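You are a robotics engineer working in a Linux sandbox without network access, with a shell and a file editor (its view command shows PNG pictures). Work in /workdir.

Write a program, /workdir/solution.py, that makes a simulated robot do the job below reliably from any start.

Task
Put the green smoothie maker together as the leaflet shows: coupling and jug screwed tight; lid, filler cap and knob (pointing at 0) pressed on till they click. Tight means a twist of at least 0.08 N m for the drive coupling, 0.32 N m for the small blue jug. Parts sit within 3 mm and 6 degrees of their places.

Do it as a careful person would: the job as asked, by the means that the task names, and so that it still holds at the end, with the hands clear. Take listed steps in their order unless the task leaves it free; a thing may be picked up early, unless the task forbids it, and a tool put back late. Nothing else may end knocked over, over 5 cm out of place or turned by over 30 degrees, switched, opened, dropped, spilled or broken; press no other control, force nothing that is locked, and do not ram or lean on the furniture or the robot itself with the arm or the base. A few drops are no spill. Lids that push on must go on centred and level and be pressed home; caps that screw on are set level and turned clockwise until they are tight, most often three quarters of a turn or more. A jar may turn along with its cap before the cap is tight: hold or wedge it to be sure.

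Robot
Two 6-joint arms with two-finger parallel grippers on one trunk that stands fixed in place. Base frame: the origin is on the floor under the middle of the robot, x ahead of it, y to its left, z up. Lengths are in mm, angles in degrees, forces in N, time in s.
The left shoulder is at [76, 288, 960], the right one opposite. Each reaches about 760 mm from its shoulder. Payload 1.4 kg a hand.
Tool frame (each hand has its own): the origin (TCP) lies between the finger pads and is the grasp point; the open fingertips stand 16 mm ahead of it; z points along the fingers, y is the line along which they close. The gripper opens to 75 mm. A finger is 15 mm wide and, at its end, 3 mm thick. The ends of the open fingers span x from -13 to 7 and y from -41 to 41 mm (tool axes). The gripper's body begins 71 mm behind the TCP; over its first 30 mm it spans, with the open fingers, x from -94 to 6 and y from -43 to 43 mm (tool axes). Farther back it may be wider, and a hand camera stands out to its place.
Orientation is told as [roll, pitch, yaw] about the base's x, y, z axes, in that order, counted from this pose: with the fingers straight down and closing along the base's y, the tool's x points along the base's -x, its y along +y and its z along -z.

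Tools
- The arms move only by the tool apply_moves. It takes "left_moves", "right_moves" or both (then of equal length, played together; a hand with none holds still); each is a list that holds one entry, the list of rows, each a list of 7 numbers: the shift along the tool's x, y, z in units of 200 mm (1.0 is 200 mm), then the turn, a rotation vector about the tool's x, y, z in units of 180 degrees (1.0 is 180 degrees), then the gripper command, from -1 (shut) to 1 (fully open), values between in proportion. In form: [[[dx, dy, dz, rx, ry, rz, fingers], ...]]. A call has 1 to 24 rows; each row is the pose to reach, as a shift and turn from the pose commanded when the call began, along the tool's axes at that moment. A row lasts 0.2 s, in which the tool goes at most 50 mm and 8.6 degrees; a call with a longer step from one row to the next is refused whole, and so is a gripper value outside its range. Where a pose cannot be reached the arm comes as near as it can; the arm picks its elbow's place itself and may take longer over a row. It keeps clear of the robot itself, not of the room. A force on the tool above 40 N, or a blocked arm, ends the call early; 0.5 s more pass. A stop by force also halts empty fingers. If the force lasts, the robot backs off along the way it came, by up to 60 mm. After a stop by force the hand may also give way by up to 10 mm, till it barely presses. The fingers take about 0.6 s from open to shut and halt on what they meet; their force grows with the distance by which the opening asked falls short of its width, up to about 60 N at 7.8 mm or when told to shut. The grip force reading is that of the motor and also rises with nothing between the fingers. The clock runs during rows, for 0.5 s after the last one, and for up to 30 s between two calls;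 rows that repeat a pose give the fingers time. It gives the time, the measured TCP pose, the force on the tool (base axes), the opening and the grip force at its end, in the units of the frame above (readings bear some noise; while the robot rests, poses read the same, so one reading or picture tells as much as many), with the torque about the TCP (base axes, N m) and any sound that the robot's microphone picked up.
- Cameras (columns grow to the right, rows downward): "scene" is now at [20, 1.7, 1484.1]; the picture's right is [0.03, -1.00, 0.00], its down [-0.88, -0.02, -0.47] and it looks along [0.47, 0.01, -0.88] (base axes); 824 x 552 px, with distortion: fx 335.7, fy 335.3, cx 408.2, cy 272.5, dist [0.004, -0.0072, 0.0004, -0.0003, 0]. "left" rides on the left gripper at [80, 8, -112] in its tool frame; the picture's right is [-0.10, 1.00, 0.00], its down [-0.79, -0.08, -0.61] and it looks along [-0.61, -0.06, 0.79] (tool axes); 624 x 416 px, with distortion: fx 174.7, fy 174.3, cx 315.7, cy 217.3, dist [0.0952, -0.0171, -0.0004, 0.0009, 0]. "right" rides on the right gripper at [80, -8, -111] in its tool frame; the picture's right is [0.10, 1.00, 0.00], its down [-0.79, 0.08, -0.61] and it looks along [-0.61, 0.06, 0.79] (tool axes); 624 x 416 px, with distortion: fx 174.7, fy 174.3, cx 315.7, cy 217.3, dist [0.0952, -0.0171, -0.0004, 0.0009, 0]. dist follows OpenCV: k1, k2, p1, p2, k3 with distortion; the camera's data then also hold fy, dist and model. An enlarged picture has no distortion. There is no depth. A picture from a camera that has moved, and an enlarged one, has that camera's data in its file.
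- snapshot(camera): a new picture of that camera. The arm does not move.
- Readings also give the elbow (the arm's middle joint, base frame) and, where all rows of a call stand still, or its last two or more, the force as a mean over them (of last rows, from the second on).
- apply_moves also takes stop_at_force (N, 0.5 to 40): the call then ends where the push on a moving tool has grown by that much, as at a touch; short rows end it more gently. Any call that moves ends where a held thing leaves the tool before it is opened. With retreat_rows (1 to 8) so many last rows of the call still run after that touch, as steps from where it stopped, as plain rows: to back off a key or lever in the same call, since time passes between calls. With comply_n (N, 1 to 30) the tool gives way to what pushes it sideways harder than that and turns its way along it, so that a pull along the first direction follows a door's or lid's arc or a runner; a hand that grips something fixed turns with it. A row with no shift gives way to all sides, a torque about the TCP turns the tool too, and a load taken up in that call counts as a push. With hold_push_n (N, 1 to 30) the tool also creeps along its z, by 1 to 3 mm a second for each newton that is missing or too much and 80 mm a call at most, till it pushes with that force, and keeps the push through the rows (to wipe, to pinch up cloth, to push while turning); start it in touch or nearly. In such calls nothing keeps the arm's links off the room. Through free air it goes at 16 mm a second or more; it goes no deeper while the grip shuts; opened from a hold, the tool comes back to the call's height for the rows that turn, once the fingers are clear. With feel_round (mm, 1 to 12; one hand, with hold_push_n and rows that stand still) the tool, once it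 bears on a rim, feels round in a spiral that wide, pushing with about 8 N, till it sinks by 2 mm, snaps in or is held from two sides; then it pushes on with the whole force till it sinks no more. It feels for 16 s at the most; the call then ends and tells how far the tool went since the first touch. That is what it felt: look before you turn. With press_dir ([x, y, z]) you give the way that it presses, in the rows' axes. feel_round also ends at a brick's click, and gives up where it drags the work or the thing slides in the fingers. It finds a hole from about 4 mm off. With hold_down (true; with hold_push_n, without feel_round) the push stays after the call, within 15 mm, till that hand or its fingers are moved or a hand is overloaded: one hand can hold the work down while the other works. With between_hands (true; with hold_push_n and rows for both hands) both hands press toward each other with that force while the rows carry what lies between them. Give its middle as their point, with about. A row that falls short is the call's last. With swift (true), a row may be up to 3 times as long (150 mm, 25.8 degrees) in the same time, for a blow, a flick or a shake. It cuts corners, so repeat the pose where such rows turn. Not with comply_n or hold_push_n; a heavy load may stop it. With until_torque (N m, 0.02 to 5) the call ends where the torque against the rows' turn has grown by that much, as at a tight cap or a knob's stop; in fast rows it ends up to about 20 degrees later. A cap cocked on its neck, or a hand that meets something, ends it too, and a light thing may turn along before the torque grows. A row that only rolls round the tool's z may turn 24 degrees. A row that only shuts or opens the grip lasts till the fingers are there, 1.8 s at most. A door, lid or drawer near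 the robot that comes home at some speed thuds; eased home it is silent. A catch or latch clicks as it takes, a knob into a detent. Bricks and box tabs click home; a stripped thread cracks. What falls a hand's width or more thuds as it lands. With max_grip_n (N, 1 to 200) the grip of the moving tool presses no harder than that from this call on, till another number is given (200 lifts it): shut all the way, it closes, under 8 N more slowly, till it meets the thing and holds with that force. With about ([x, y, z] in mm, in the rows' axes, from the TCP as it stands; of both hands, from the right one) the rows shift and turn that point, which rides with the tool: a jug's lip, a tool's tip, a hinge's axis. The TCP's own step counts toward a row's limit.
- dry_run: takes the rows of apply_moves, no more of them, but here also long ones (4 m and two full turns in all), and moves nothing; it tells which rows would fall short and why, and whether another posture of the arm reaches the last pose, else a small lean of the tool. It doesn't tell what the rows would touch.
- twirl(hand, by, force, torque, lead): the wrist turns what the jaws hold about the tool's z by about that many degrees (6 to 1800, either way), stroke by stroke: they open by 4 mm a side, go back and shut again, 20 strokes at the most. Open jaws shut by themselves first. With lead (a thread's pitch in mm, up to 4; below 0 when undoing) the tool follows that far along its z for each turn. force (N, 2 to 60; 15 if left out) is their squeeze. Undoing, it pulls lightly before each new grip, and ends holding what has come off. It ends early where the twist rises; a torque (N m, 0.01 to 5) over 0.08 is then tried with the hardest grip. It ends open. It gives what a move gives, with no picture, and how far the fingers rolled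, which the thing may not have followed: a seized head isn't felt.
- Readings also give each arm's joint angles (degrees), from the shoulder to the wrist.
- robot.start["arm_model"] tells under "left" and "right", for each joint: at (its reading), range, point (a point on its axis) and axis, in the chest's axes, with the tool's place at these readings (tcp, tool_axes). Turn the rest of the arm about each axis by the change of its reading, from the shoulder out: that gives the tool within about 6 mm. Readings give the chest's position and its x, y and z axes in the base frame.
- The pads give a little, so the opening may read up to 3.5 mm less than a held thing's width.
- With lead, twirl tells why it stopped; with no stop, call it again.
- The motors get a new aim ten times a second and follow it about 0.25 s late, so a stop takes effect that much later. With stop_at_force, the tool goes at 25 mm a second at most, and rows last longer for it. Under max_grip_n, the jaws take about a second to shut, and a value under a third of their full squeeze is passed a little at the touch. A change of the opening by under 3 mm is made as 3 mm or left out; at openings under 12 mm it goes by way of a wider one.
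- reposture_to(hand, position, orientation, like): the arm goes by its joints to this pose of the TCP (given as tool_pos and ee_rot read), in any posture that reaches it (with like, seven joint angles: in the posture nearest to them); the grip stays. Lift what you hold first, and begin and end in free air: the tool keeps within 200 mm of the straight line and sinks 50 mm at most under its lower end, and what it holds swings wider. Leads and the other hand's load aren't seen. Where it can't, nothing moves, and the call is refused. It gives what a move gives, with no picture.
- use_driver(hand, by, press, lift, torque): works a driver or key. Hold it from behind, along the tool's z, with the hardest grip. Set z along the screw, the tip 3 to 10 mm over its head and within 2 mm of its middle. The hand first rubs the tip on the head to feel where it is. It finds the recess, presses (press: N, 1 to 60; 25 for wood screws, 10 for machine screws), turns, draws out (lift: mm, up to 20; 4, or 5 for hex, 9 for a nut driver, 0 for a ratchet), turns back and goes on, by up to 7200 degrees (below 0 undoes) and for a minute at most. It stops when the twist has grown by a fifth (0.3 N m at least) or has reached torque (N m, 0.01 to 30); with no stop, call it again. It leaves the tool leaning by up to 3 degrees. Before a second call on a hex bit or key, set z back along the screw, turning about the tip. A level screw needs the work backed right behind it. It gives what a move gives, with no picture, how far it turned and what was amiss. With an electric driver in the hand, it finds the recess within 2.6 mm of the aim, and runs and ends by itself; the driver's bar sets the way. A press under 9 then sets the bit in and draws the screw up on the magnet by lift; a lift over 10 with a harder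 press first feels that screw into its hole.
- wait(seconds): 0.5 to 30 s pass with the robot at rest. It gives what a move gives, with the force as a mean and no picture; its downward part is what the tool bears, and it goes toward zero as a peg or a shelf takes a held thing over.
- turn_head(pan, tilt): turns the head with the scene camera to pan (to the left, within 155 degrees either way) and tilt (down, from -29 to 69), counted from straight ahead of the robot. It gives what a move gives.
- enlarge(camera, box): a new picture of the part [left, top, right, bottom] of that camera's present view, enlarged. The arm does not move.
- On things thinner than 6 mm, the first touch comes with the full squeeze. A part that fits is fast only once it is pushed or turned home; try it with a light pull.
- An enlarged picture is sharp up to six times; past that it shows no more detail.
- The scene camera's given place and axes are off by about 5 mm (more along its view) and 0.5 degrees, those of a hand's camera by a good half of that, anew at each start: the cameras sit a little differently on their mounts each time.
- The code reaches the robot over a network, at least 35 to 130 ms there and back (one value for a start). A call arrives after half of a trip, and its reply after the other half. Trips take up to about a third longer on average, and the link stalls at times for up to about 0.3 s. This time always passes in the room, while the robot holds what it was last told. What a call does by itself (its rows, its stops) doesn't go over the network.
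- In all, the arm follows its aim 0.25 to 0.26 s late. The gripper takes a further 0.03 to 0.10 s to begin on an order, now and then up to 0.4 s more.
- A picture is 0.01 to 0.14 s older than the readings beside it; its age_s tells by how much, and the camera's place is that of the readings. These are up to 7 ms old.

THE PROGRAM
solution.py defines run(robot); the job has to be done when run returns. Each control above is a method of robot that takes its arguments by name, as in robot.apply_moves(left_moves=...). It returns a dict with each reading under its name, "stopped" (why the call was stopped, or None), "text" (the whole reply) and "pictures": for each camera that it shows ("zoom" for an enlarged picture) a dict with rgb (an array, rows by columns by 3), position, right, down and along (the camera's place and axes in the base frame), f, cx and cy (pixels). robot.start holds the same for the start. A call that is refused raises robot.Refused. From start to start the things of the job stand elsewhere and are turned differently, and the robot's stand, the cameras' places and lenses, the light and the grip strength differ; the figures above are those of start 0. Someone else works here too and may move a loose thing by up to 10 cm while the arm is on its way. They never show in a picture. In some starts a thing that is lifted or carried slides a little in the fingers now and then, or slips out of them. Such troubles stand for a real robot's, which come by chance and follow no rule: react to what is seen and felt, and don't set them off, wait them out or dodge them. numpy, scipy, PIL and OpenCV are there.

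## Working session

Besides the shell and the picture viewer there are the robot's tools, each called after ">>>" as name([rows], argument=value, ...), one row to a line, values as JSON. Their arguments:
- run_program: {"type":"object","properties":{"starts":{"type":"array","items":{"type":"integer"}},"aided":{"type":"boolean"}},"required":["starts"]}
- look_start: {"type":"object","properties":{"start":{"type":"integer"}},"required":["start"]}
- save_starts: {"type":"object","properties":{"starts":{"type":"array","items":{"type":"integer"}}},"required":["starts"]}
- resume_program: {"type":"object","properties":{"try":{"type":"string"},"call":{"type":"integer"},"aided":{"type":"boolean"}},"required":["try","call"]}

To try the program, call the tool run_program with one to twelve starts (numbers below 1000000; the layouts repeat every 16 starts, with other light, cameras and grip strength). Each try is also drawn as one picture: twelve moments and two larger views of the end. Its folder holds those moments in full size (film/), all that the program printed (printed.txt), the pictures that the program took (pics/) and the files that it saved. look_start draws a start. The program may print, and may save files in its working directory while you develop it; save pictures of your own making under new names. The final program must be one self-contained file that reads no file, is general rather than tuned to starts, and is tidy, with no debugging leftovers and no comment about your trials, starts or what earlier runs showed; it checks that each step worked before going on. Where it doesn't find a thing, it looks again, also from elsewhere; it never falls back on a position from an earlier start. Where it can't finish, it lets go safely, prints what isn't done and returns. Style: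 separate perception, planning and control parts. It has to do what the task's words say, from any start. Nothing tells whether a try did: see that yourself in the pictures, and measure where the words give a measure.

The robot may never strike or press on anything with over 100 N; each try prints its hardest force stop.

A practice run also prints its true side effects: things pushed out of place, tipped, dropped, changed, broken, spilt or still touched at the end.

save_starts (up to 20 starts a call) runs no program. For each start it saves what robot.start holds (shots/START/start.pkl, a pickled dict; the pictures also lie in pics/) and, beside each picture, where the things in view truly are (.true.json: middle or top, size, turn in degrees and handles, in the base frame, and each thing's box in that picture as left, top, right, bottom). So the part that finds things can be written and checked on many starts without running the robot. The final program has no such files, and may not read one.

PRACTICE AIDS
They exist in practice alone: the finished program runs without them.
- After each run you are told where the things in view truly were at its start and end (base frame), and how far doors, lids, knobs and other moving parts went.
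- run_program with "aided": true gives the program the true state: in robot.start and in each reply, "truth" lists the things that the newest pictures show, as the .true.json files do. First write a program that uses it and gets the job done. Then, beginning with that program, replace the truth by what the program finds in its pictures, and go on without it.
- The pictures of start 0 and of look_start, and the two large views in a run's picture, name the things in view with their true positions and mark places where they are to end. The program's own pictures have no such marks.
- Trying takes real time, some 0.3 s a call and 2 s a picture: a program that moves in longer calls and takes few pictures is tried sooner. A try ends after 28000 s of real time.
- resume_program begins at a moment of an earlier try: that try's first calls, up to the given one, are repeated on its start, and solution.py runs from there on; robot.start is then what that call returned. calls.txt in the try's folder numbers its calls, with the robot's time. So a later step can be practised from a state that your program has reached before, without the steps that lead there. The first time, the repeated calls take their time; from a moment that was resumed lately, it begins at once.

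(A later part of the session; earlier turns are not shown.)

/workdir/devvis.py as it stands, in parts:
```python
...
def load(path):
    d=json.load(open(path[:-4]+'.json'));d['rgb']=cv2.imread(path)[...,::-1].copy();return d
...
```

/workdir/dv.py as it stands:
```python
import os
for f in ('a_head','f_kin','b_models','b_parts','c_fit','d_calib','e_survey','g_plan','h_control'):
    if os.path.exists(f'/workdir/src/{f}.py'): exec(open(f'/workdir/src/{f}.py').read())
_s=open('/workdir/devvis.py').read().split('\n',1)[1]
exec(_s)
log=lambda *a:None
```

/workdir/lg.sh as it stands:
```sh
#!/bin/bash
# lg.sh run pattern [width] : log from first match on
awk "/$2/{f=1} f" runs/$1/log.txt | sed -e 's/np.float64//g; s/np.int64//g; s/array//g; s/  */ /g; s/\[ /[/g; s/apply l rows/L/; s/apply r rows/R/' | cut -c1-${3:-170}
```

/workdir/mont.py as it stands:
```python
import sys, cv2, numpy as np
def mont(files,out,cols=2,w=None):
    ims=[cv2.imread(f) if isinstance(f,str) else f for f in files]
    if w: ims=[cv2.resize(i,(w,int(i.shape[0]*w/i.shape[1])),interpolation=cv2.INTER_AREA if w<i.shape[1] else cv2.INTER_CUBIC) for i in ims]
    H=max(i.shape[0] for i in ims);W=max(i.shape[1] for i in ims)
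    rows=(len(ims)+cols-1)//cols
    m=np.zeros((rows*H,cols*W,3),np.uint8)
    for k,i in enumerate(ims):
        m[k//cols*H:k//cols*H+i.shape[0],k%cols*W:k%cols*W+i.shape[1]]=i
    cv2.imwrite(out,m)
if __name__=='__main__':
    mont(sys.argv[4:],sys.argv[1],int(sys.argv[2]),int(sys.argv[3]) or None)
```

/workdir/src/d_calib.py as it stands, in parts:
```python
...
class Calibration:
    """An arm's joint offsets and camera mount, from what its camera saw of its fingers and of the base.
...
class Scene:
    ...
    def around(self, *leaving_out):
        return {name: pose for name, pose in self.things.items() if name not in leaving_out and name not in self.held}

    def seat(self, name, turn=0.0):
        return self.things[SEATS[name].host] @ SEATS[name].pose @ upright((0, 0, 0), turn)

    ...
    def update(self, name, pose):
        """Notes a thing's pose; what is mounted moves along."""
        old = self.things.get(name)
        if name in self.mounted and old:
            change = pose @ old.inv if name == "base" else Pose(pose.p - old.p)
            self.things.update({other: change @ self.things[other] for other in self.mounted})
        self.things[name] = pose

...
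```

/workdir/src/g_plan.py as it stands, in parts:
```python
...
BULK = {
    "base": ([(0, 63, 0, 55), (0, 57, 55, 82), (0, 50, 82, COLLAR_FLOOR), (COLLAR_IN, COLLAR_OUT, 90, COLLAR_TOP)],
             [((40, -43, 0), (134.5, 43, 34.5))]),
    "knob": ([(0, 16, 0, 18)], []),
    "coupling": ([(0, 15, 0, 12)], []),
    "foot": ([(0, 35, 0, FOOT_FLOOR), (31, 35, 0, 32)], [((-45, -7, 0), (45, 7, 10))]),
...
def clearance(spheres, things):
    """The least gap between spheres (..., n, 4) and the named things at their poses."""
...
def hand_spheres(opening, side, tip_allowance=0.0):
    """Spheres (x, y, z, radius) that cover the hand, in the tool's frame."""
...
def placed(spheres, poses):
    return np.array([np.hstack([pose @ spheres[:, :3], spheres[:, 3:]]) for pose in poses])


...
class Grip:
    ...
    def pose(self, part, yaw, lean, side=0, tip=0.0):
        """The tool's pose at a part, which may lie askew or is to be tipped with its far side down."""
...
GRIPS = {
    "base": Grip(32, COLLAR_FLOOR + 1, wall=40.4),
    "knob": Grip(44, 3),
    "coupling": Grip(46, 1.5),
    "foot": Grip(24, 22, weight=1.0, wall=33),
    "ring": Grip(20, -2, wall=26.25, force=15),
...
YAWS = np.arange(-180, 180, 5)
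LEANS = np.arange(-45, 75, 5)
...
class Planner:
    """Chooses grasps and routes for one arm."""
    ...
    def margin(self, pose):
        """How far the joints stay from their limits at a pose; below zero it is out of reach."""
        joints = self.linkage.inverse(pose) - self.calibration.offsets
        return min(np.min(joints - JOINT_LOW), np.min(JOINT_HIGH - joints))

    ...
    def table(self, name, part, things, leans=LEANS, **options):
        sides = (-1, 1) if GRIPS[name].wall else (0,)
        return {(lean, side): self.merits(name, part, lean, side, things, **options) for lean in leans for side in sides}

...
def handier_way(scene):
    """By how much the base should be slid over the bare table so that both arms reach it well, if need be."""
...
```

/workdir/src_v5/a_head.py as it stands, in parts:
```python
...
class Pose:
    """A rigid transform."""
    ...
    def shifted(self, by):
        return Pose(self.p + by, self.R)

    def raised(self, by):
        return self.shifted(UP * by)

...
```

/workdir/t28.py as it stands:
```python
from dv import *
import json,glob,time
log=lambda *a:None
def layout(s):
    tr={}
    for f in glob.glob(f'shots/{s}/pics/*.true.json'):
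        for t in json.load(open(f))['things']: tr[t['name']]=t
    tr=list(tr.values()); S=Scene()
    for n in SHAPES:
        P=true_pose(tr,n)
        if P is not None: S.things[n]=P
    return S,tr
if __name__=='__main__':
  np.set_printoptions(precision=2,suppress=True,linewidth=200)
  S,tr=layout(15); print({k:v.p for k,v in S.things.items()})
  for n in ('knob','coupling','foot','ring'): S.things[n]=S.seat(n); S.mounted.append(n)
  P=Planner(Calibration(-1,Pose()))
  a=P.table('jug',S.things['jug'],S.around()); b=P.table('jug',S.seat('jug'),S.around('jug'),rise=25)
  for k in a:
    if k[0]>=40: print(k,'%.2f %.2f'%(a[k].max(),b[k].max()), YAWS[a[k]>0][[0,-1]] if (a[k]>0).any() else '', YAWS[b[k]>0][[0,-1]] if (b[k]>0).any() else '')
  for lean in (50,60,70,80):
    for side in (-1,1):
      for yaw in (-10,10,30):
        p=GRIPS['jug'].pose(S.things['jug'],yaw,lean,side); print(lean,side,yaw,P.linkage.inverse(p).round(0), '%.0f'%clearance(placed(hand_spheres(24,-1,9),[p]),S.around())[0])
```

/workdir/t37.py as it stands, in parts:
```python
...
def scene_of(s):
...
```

```bash
cd /workdir && for f in $(grep -l "left the tool" runs/*/log.txt); do echo == $f; grep -n -B3 -m2 "stopped in row.*left the tool; " $f | sed -e 's/  */ /g; s/T\[[^]]*\]//; s/the commanded pose is now the measured one//' | cut -c1-170; done | head -90
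```

```text
== runs/011_start7/log.txt
94- #58 t81.2 apply l rows 1 p[512.5 -3.9 849.5] F[-4.3 1.6 8. ]  w42.0/0 
95- #59 t82.0 apply l rows 1 p[512.7 -3.7 849.7] F[-3.9 1.1 7.2]  w42.0/0 
96- #60 t82.7 apply l rows 1 p[512.8 -3.8 849.8] F[-3.9 0.1 9.3]  w42.0/0 
97: #61 t84.9 apply l rows 1 p[520.8 3.1 851.5] F[-0.8 0.2 0.9]  w16.7/27 STOP stopped in row 1 (left hand): the held thing left the tool;  stopped in row 1 (left hand): 
== runs/013_start12/log.txt
42- #35 t49.5 apply l rows 2 p[557.7 386.7 802.1] F[ 2.5 0.2 -2.3]  w3.9/60 
43- #37 t50.4 apply l rows 1 p[558.8 386.9 804.7] F[ 0.6 -1.2 -0.5]  w3.9/60 
44-held foot [527.5 357.4 755.5] yaw -113.1 tilt 1.3 q 0.76 shift [-0. -0.2 -0.1] [-0.2 0.1 -0.1] true foot [543. 352. 756.] yaw -114.0 tilt 2
45: #39 t52.5 apply l rows 21 p[561.7 354.7 876.6] F[ 1.1 -0.4 0.5]  w0.0/46 stopped in row 6 (left hand): the held thing left the tool; 
== runs/013_start7/log.txt
24- #20 t35.4 apply l rows 3 p[582.9 13.9 856.7] F[ 0.6 -1. 1.4]  w32.0/0 
25-reach base [-0.4 0. 0.6]
26- #21 t36.4 apply {'max_grip_n': 200} l rows 1 p[581.9 13.1 856.7] F[-0.5 0. 0.6]  w9.2/54 
27: #22 t39.5 apply l rows 9 p[502.9 53.4 854. ] F[-0.1 0.4 0.2]  w0.0/43 stopped in row 9 (left hand): the held thing left the tool; 
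== runs/015_start7/log.txt
208- #163 t214.6 apply {'max_grip_n': 10} l rows 1 p[519.6 -9.8 855.2] F[-2.2 1.7 -0.5]  w28.1/8 
209- #164 t216.3 apply l rows 6 p[524.5 -8.7 855.8] F[ 2.4 -3. 1.4]  w28.2/8 
210-turn 8 30 [ -0.6 -0.9 -29.4] [ 3.5 -3.9 0.2] coupling [522. -6. 832.] yaw -60.0 tilt 0 base yaw -178.0 tilt 0 lag [ 0.3 -0.2 0.9 1.6 -0.4 1. ]
211: #165 t217.9 apply l rows 6 p[529.5 -12.5 859.4] F[ 2.1 -2. 1.2]  w19.7/5 stopped in row 5 (left hand): the held thing left the tool; 
== runs/016_start7/log.txt
147- #120 t186.1 apply {'max_grip_n': 30} l rows 1 p[487.9 -40.7 851. ] F[-2.3 0.9 0.7]  w27.4/27 
148-look coupling [489.6 -34.9 827.4] yaw -53.7 tilt 0.3 q 0.59 60 moved [-0.7 -0.6 -6. ] true coupling [490. -36. 833.] yaw -49.0 tilt 0
149-TROUBLE the coupling is not where it was
150: #122 t188.8 apply l rows 24 p[496.6 162.8 906.8] F[ 3. -0.5 -0.3]  w0.0/0 stopped in row 7 (left hand): the held thing left the tool; 
== runs/018_start14/log.txt
300- #236 t322.3 apply l rows 4 p[502.6 18.9 855. ] F[ 1.4 -1.8 -0.1]  w26.4/29 
301- #237 t323.6 apply l rows 3 p[506. 16. 856.7] F[ 4.8 -1.3 0.1]  w18.9/17 
302-turn 60 hand -59.3 Tz 0.20 0.22 F [ 4.8 -1.3 0.1] [12.4 -8.4 1.7] 7. 22. 832.] yaw -56.0 tilt 0 base -178 lag [ 0.3 0. 0.4 4.1 -0.6 1. ]
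303: #238 t324.4 apply l rows 4 p[508.1 12.9 857.6] F[ 2.7 -1.4 0. ]  w0.0/18 stopped in row 1 (left hand): the held thing left the tool; 
== runs/018_start3/log.txt
32-sag foot [ 0.8 -0.4 1.7]
33-held foot [285.9 307.5 747.6] yaw 134.3 tilt 5.0 q 0.46 294 moved [ 1.8 7.7 -21.4] true foot [280. 305. 741.] yaw 132.0 tilt 8
34-TROUBLE the foot is not where it was
35: #28 t41.3 apply l rows 1 p[293.4 329.1 813.3] F[ 0.4 -0.2 -0.9]  w0.0/38 stopped in row 1 (left hand): the held thing left the tool; 
== runs/024_start119/log.txt
647-look ring [573.2 182.2 752.5] yaw -0.0 tilt 1.9 q 0.84 261 moved [1.6 3.4 0.9] true ring [574. 181. 751.] yaw -95.0 tilt 2
648- #495 t580.5 apply l rows 3 p[579.1 206.2 793.7] F[-0.6 0. -1.4]  w5.1/17 
649-held ring [572.6 181.9 774.3] yaw -0.0 tilt 1.9 q 0.84 261 moved [ 0.1 -0. -0.1] true ring [572. 181. 773.] yaw -95.0 tilt 2
650: #497 t582.5 apply l rows 13 p[578.7 191.6 892.2] F[-2.3 -0.1 -0.4]  w0.0/42 stopped in row 6 (left hand): the held thing left the tool; 
== runs/028_start119/log.txt
400-reach coupling [0. 0.1 4.3]
401- #309 t362.0 apply {'max_grip_n': 200} l rows 1 p[519.3 -11.4 860.4] F[ 0.1 0.9 -0.3]  w26.4/55 
402-look base [524.6 -8.8 740.2] yaw 171.0 tilt 0.2 q 0.96 336 moved [-0.7 0.4 -1.1] true base [522.1 -7.6 740. ] yaw 171.0 tilt 0
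403: #311 t363.4 apply l rows 3 p[520.1 -12.9 861.2] F[-0.5 -0.6 3.5]  w0.0/42 stopped in row 3 (left hand): the held thing left the tool; 
== runs/028_start123/log.txt
619- #461 t541.1 apply l rows 3 p[ 509.9 -129.1 859.4] F[ 0.9 -3.1 0.5]  w26.4/45 
620- #462 t542.5 apply l rows 3 p[ 509.9 -129.1 859.2] F[-0.4 0. 1.5]  w26.2/44 
621-turn 51 hand -49.4 T 0.34 3 [ 0.4 -1.2 -0.2] -131. 832.] yaw -107.0 tilt 0 base 172
622: #463 t543.9 apply l rows 2 p[ 515.6 -124.1 861.7] F[-0.8 1.1 1.9]  w6.3/54 stopped in row 2 (left hand): the held thing left the tool; 
== runs/028_start124/log.txt
579- #417 t501.1 apply l rows 1 p[531.2 239.5 773.2] F[-2.7 0.8 3.4]  w20.1/0 
580- #418 t501.9 apply l rows 1 p[531.3 239.3 774.7] F[0.2 0.6 0. ]  w20.1/0 
581-reach ring [ 1.5 -0.1 3.1]
582: #419 t504.2 apply {'max_grip_n': 15} l rows 1 p[531.6 239.3 774.9] F[0.5 0. 0.6]  w0.0/46 stopped in row 1 (left hand): the held thing left the tool; 
--
659-look jug [ 562.8 -263.7 743. ] yaw -85.1 tilt 0.3 q 0.76 516 moved [2. 1.5 0.7] true jug [ 561.1 -263.6 743. ] yaw -85.0 tilt 1
660- #480 t573.0 apply r rows 3 p[ 553.1 -315.9 923.1] F[-0.2 0.3 -3. ]  w3.8/61 
661-held jug [ 565.4 -262.8 770.2] yaw -85.1 tilt 0.3 q 0.76 515 moved [-0.1 0. -0. ] true jug [ 562.1 -262.6 769. ] yaw -85.0 tilt 1
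662: #482 t575.2 apply r rows 19 p[ 565.3 -316.4 976.2] F[ 0.1 0.6 -0.4]  w0.0/46 stopped in row 4 (right hand): the held thing left the tool; 
```

```bash
cd /workdir && cat > t48.py <<'E'
from t28 import *
np.set_printoptions(precision=0,suppress=True,linewidth=200)
GUARD=np.array([(x,k*y,z,r) for x,y,z,r in ((-14,36,-16,30),(-65,21,-165,81)) for k in (-1,1)],float)
BULK['body']=([],[((-200,-405,788),(157,405,915))])
import pickle
S=pickle.load(open('/tmp/S.pkl','rb'))
g=np.array([min(clearance(placed(GUARD,[Pose(p,R),Pose(p,R).raised(30)]),{'body':Pose()})) for s,p,R,short,rows in S]); bad=np.array([x[3]>0 for x in S])
print('bad gaps',np.sort(g[bad])[-14:],'ok gaps',np.percentile(g[~bad],[0,5,10,25,50]))
sc,tr=layout(0)
for side in (1,-1):
  P=Planner(Calibration(side,Pose()))
  for lean in (-50,-45,-40,-35,-30,50,55,60,65,70):
    row=[]
    for yaw in range(-180,180,5):
        p=GRIPS['knob'].pose(sc.things['knob'],yaw,lean)
        m=min(P.margin(p),P.margin(p.raised(25)))
        if m<0: continue
        b=min(clearance(placed(GUARD,[p,p.raised(25)]),{'body':Pose()})); c=min(clearance(placed(hand_spheres(44,side,9),[p,p.raised(25)]),sc.around()))
        if b>-4 and c>-3: row.append('%d:%.0f/%.0f/%.0f'%(yaw,m,b,c))
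    print(side,lean,' '.join(row))
E
python3 t48.py
```

```text
bad gaps [-0. -0. -0.  0.  0.  0.  2.  3.  3.  3.  3.  3.  8.  9.] ok gaps [-0.  1.  3.  9. 17.]
1 -50 
1 -45 5:27/21/-2 10:29/18/3 15:31/14/1
1 -40 -35:22/-2/6 -30:23/2/6 -25:23/6/6 -20:24/10/6 -15:25/13/6 -10:26/17/6 -5:28/20/6 0:29/24/3 5:31/20/3 10:33/17/4 15:35/13/4 20:37/10/-3
1 -35 -35:27/-3/11 -30:27/1/11 -25:28/5/10 -20:29/9/10 -15:30/12/9 -10:31/16/9 -5:32/19/8 0:34/23/7 5:35/19/7 10:37/16/6 15:39/12/5 20:41/9/4 25:43/5/1 30:43/1/0 35:40/-3/2
1 -30 -35:32/-4/1 -30:32/0/-0 -25:33/4/-1 -20:34/8/-2
1 50 
1 55 
1 60 
1 65 
1 70 
-1 -50 
-1 -45 
-1 -40 -35:25/-2/6 -30:32/2/6 -25:32/6/6 -20:23/10/6 -15:14/13/6
-1 -35 -35:24/-3/2 -30:30/1/3 -25:33/5/4 -20:26/9/4 -15:18/12/5 -10:8/16/6
-1 -30 
-1 50 170:1/-1/-2
-1 55 
-1 60 
-1 65 
-1 70 
```

```bash
cd /workdir && ./lg.sh 028_start112 "^plan.*0.2010" 200 | head -28; ls runs/028_start112/dbg/*.jpg | sed -n 28,50p | xargs -n1 basename | tr '\n' ' '
```

```text
plan ((0.20101318957709835), ((-35), (-35), 0), (-159.6585674547496))
 #79 t97.5 L 21 p[193.8 151.2 804.8] F[0.4 0. 0.6] T[0.02, -0.03, 0.01] w43.9/0 left hand out of reach, approached as far as the arm can: row 20 (row 20: the arm would meet the robot's body; short by 
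 #80 t98.4 repos {'hand': 'left', 'position': [193.8, 151.2, 804.8], 'orientation': [-3.7, 31.0, -38.7], 'like': [42.6, 38.0, 0.0, 111.3, 61.4, 84.3, 3.4]} l rows 0 p[193.8 152.2 804.9] F[-0.6 0.4 0.1
look knob [180.4 162.9 749.6] yaw 64.4 tilt 0.3 q 0.95 127 moved [-0.1 0.2 0.6] true knob [183. 162. 744.] yaw 65.0 tilt 0
 #82 t99.4 L 1 p[189.4 151.4 796.5] F[-0.3 0.9 0.6] T[0.03, -0.04, -0.04] w43.9/0 left hand out of reach, approached as far as the arm can: row 1 (row 1: the arm would meet the robot's body; short by 
 #83 t100.3 repos {'hand': 'left', 'position': [189.4, 151.4, 796.5], 'orientation': [-3.9, 30.8, -38.9], 'like': [43.1, 38.6, 0.0, 112.6, 59.3, 84.0, 3.6]} l rows 0 p[189.9 151.9 796.9] F[-0.4 -0.6 -
look knob [179.9 162.4 749.8] yaw 64.3 tilt 0.2 q 0.93 127 moved [-0.5 -0.5 0.1] true knob [183. 162. 744.] yaw 65.0 tilt 0
 #85 t101.9 L 6 p[182.4 151.9 777.6] F[0. -0.2 0. ] T[-0.01, 0.02, -0.03] w43.9/0 left hand out of reach, approached as far as the arm can: row 4 (row 4: the arm would meet the robot's body; short by 
 #86 t102.7 repos {'hand': 'left', 'position': [182.4, 151.9, 777.6], 'orientation': [-3.5, 31.5, -38.8], 'like': [44.0, 41.6, 0.0, 113.7, 55.8, 83.8, 4.5]} l rows 0 p[182.9 152.4 777.8] F[0.4 -0.7 0.
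 #87 t103.6 L 1 p[178.9 151.9 763.3] F[-0.4 -0.4 0. ] T[0.04, -0.02, -0.02] w43.9/0 
 #88 t104.5 L 1 p[177.6 152.9 761.3] F[0.6 1. 5.1] T[-0.2, -0.54, -0.01] w43.9/1 
 #89 t105.3 L 1 p[178. 152.6 762. ] F[1.8 0. 3.7] T[-0.12, -0.39, 0.03] w43.9/0 
 #90 t106.2 L 1 p[177.8 152.3 761.7] F[0.3 1.1 5.3] T[-0.2, -0.53, 0.1] w44.2/0 
 #91 t107.0 L 1 p[177.6 152. 761.3] F[1.5 2.6 6.8] T[-0.24, -0.73, 0.06] w43.9/0 
 #92 t107.8 L 1 p[177.4 151.9 763.3] F[0.2 0.2 -0.5] T[0.02, 0.01, -0.02] w43.9/0 
reach knob [-0.3 1.4 4.5]
 #93 t109.4 apply {'max_grip_n': 200} l rows 1 p[177.4 151.9 763.5] F[-0.2 0. 1. ] T[0.01, -0.02, -0.02] w30.3/60 
look knob [180.2 163.3 749.8] yaw 64.3 tilt 0.3 q 0.89 100 moved [0.3 1. 0.1] true knob [184. 163. 744.] yaw 65.0 tilt 1
 #95 t110.8 L 3 p[178.4 152.1 779.6] F[1.5 -0.9 -0.7] T[-0.01, -0.01, 0.02] w30.3/60 left hand out of reach, approached as far as the arm can: row 3 (row 3: the arm would meet the robot's body; short 
 #96 t111.7 repos {'hand': 'left', 'position': [178.4, 152.1, 779.6], 'orientation': [-4.5, 33.0, -38.3], 'like': [43.8, 42.2, 0.0, 113.4, 56.9, 82.6, 4.6]} l rows 0 p[178.3 152.2 779.1] F[-0.3 0.4 -0
held knob [180.8 163.2 766. ] yaw 64.1 tilt 0.5 q 0.89 102 moved [-0.1 -0. 0.1] true knob [185. 163. 760.] yaw 65.0 tilt 1
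 #98 t116.5 L 19 p[354.9 -62.3 879.6] F[-0.6 2.4 -0.5] T[-0.03, 0.02, 0.03] w30.3/60 
look base [448.8 7.8 738.4] yaw -145.9 tilt 0.0 q 0.39 97 moved [-1.1 2.1 -1.6] true base [454.4 -1.1 740. ] yaw -146.0 tilt 0
 #100 t118.6 L 3 p[354.9 -62.4 879.7] F[-1.2 2.2 -1.2] T[-0.03, 0.02, 0.04] w30.3/60 
look base [424.5 -18.6 744.2] yaw -137.3 tilt 3.9 q 0.49 285 moved [-25.4 -24.3 4.2] true base [454.4 -1.1 740. ] yaw -146.0 tilt 0
TROUBLE knob the base is not where it was
 #102 t122.3 L 4 p[358.5 -70.5 895.7] F[1.4 -1.4 0.2] T[-0.09, -0.04, 0.05] w30.3/60 
 #103 t127.0 L 20 p[176.5 153.2 783. ] F[0.9 -0.9 -0.9] T[0.04, -0.02, -0.03] w30.3/60 
028_knob.jpg 029_findbase.jpg 030_findjug.jpg 031_findlid.jpg 032_findcap.jpg 033_findring.jpg 034_findfoot.jpg 035_findcoupling.jpg 036_findknob.jpg 037_findknob.jpg 038_findknob.jpg 039_findknob.jpg 040_findknob.jpg 041_findknob.jpg 042_findknob.jpg 043_findknob.jpg 044_knob.jpg 045_knob.jpg 046_knob.jpg 047_knob.jpg 048_base.jpg 049_base.jpg 050_findbase.jpg 
```

```bash
cd /workdir && python3 mont.py /tmp/m.png 3 420 runs/028_start112/dbg/04[789]*.jpg $(ls runs/028_start121/dbg/*.jpg | sed -n 30,35p)
```

```text
(no output)
```

View /tmp/m.png

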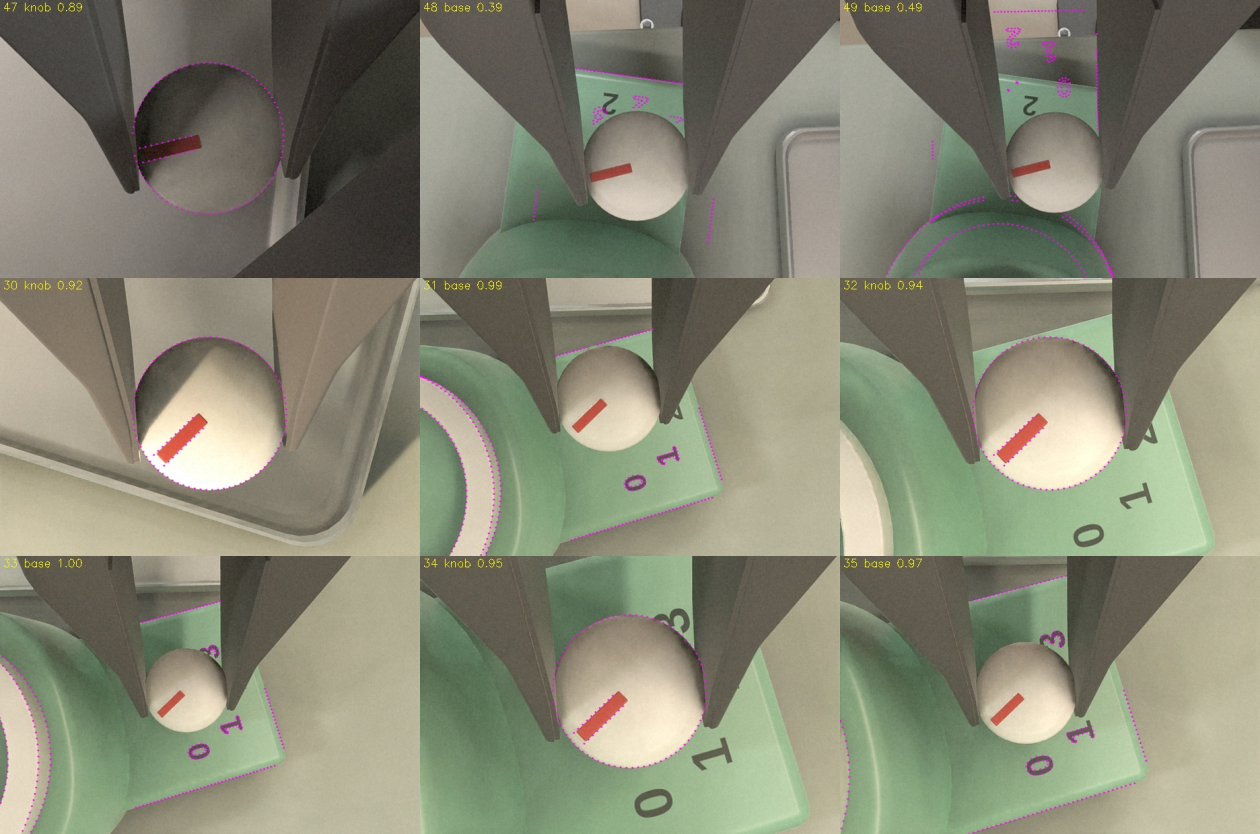

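```bash
cd /workdir && cat t37.py | head -20; cat > t49.py <<'E'
from t37 import *
np.set_printoptions(precision=0,suppress=True,linewidth=200)
def rng(m,th):
    ys=YAWS[m>th]
    if not len(ys): return ''
    cuts=np.flatnonzero(np.diff(ys)>5)
    return ','.join('%d..%d'%(a[0],a[-1]) for a in np.split(ys,cuts+1))+'(%.1f)'%m.max()
for s in map(int,sys.argv[1:]):
    S,v=scene_of(s); w=handier_way(S)
    if w is not None: S.update('base',S.things['base'].shifted(w))
    print(s,S.things['base'].p,'%.0f'%S.things['base'].yaw,S.seat('knob').p)
    for side in (1,-1):
        P=Planner(Calibration(side,Pose()))
        t=P.table('knob',S.seat('knob'),S.around('knob'),LEANS[1::2],rise=25)
        print('  ',side,' '.join('[%d] %s'%(k[0],rng(m,0.2)) for k,m in t.items() if m.max()>0.2))
E
python3 t49.py 0 2 3 9 1
```

```text
from t28 import *
import sys
def scene_of(s):
    d=f'runs/021_start{96+s}' ; f=sorted(glob.glob(d+'/pics/*_zoom.png'))[0]; v=View(load(f))
    S,_=layout(s)
    for l in open(d+'/log.txt'):
        if l.startswith('find base'):
            import re; p=np.array([float(x) for x in re.findall(r'\[(.*?)\]',l)[1].split()]); break
    ray=p-v.pose.p
    v.pose=v.pose.shifted(S.things['base'].p-p)
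    S.places=[P.p for n,P in S.things.items() if n in SHAPES]; S.worktop=Worktop(v,S.things['base']); return S,v
if __name__=='__main__':
  ims=[]
  for s in range(12):
    S,v=scene_of(s); t=time.time(); w=handier_way(S); b=S.things['base']
    print(s,b.p[:2],w if w is None else (b.p+w)[:2],'%.1fs'%(time.time()-t), 'right %.0f'%np.linalg.norm((b.p+(0 if w is None else w)-Linkage(-1).root)[:2]),'left %.0f'%np.linalg.norm((b.p+(0 if w is None else w)-Linkage(1).root)[:2]))
    im=v.rgb[...,::-1].copy(); W=WORKTOP[::1,::1].reshape(-1,3)-4*UP; W=W[np.linalg.norm(W-b.p,axis=1)<260]
    for u in v.project(W[~S.worktop.bare(W)]).astype(int): cv2.circle(im,tuple(u),0,(255,0,255),-1)
    for u in v.project(free_spots('knob',S)).astype(int): cv2.circle(im,tuple(u),1,(0,255,255),-1)
    if w is not None:
0 [454.  -1. 740.] -146 [377. -54. 774.]
   1 [-40] -145..-135(0.9) [-30] -170..-130(1.1) [-20] -170..-125(1.2) [-10] -165..-110(1.2) [0] -165..-90(1.3) [10] -160..-105,30..35(1.3) [20] -155..-115,5..60(1.3) [30] -10..55(1.3) [40] -35..50(1.3) [50] -40..40(1.2) [60] -50..-25,25..35(1.1)
   -1 [-40] -85..-65,130..145(0.9) [-30] -85..-65,135..160(0.9) [-20] -85..-75,140..160(0.9) [-10] -80..-80,150..155(0.6) [0] 155..155(0.3) [10] 30..35(0.9) [20] 5..60(1.3) [30] -10..80(1.3) [40] -35..100(1.3) [50] -40..110(1.3) [60] -40..-25,25..115(1.2)
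2 [435. -21. 740.] 49 [496.  50. 774.]
   1 [-40] 65..90(0.9) [-30] 65..90(1.1) [-20] 60..90(1.1) [-10] 55..90(1.2) [0] 40..85(1.2) [10] -135..-130,5..80(1.3) [20] -135..-105,20..80(1.2) [30] -125..-85(1.3) [40] -120..-65(1.2) [50] -115..-55(1.2) [60] -110..-50(1.2)
   -1 [20] 20..65(0.8)
3 [385. -52. 740.] 42 [454.  11. 774.]
   1 [-40] 55..85(0.9) [-30] 50..85(1.1) [-20] 45..85(1.1) [-10] 35..80(1.2) [0] 10..80(1.3) [10] -140..-135,0..75(1.3) [20] -145..-110,10..70(1.2) [30] -140..-90(1.2) [40] -130..-70(1.2) [50] -125..-60(1.2) [60] -120..-60(1.2)
   -1 [10] 0..85(1.3) [20] 10..70(1.3)
9 [424. -37. 740.] 5 [517. -29. 774.]
   1 [-40] 75..80(0.6) [-30] 75..80(0.5) [-20] 80..80(0.3) [20] -25..-25(0.4) [50] -105..-100(0.7) [60] -100..-100(0.8)
   -1 [-40] -75..-75(0.6) [-30] -75..-70(0.5) [-20] -70..-70(0.3) [20] -25..35(1.2) [50] 110..110(0.4) [60] 105..105(0.7)
1 [516.  -5. 740.] -176 [423. -11. 774.]
   1 [-40] -160..-130(0.9) [-30] -160..-125(1.1) [-20] -160..-120(1.2) [-10] -160..-110(1.2) [0] -155..-120(1.2) [10] -150..-135,0..5(1.0) [20] -150..-145,-25..30(1.3) [30] -40..50(1.3) [40] -65..55(1.3) [50] -70..50(1.3) [60] -80..45(1.2)
   -1 [-40] 125..160(0.9) [-30] 120..160(1.1) [-20] 110..160(1.1) [-10] 120..155(1.2) [0] 125..155(1.1) [10] 0..5,140..150(0.9) [20] -25..30(1.3) [30] -40..50(1.3) [40] -55..70(1.3) [50] -50..80(1.3) [60] -45..85(1.2)
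```

```bash
cd /workdir && grep -h -m3 "out of reach, app" runs/028_start112/log.txt | cut -c100-520; grep -h -B3 -A4 -m1 "found no way" runs/028_start112/log.txt | sed -e 's/  */ /g' | cut -c1-330
```

```text
 hand out of reach, approached as far as the arm can: row 7 (row 7: the arm would meet the robot's body; short by 6.0 mm and 1.0 degrees)
nd out of reach, approached as far as the arm can: row 1 (row 1: the arm would meet the robot's body; short by 7.0 mm and 1.0 degrees)
t hand out of reach, approached as far as the arm can: row 2 (row 2: the arm would meet the robot's body; short by 8.0 mm and 1.0 degrees)
 #56 t76.7 repos {'hand': 'left', 'position': [191.4, 143.6, 805.4], 'orientation': [-3.1, 29.0, -39.0], 'like': [44.3, 36.6, 0.0, 112.0, 60.1, 84.3, 4.7]} l rows 0 p[191.5 143.7 805.8] F[-0.9 -0.8 0.7] T[0.03, 0.0, 0.02] w43.9/0 
look knob [180.5 162.7 749.1] yaw 64.6 tilt 0.1 q 0.92 127 moved [0.4 0.4 0.4] true knob [183. 162. 744.] yaw 65.0 tilt 0
 #58 t78.0 apply l rows 7 p[188.3 145.7 800.3] F[ 0.9 -0.1 -0.1] T[0.04, 0.03, -0.04] w43.9/0 left hand out of reach, approached as far as the arm can: row 2 (row 2: the arm would meet the robot's body; short by 8.0 mm and 1.0 degrees)
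TROUBLE knob it found no way there; nothing moved
 #60 t82.9 apply l rows 21 p[234.4 440.1 999.8] F[ 0.3 -1.2 -0.4] T[0.01, -0.04, 0.03] w43.9/0 
 #61 t84.1 turn_ {'pan': 0, 'tilt': 57} 
find base [371. -60.] [449.9 5.6 737.8] yaw -145.7 tilt 0.4 q 0.96 true base [454.4 -1.1 740. ] yaw -146.0 tilt 0
find jug [ 779. -213.] [ 711.2 -189.4 740.4] yaw -36.3 tilt 0.4 q 0.88 true jug [ 712.6 -195.4 744. ] yaw -36.0 tilt 0
```

```bash
cd /workdir && grep -E " l rows .* p\[ ?2[23][0-9.]+ +4[2-5]" runs/028_start112/log.txt | cut -c1-70; grep -n -B1 "found no way" runs/028_start112/log.txt | cut -c1-90
```

```text
  #1 t4.1 apply  l rows 17 p[ 225.2  431.7 1001.2] F[0.  0.1 0.7] T[0.
  #60 t82.9 apply  l rows 21 p[234.4 440.1 999.8] F[ 0.3 -1.2 -0.4] T[
  #112 t139.3 apply  l rows 21 p[ 228.6  441.3 1003.8] F[ 0.6 -0.7 -0.
  #150 t171.2 apply  l rows 21 p[ 230.   441.8 1003.7] F[ 0.6 -0.2  0.
  #278 t284.4 apply  l rows 21 p[ 230.8  440.4 1002.4] F[ 0.4  0.1 -0.
  #343 t348.2 apply  l rows 21 p[ 229.5  442.1 1001.4] F[ 0.7 -0.9 -1.
  #391 t402.2 apply  l rows 6 p[226.1 438.8 998.3] F[ 1.  -0.5  1.1] T
  #429 t435.1 apply  l rows 20 p[ 226.9  438.8 1001.9] F[ 0.7 -0.2  0.
62-  #58 t78.0 apply  l rows 7 p[188.3 145.7 800.3] F[ 0.9 -0.1 -0.1] T[0.04, 0.03, -0.04]
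63:TROUBLE knob it found no way there; nothing moved
--
115-  #110 t134.3 apply  l rows 24 p[183.  148.2 787.5] F[ 0.1 -0.4 -0.9] T[0.01, -0.03, 0
116:TROUBLE free it found no way there; nothing moved
--
153-  #148 t166.2 apply  l rows 24 p[181.4 151.2 783.5] F[ 0.2 -0.6 -1.4] T[-0.03, 0.01, -
154:TROUBLE free it found no way there; nothing moved
--
281-  #276 t279.5 apply  l rows 3 p[176.  161.1 781.9] F[-0.9  0.4  0.5] T[0.0, -0.04, 0.0
282:TROUBLE free it found no way there; nothing moved
--
390-  #388 t394.7 apply  l rows 3 p[171.2 171.2 758. ] F[ 0.6  0.4 -0.3] T[0.0, -0.03, -0.
391:TROUBLE free it found no way there; nothing moved
```

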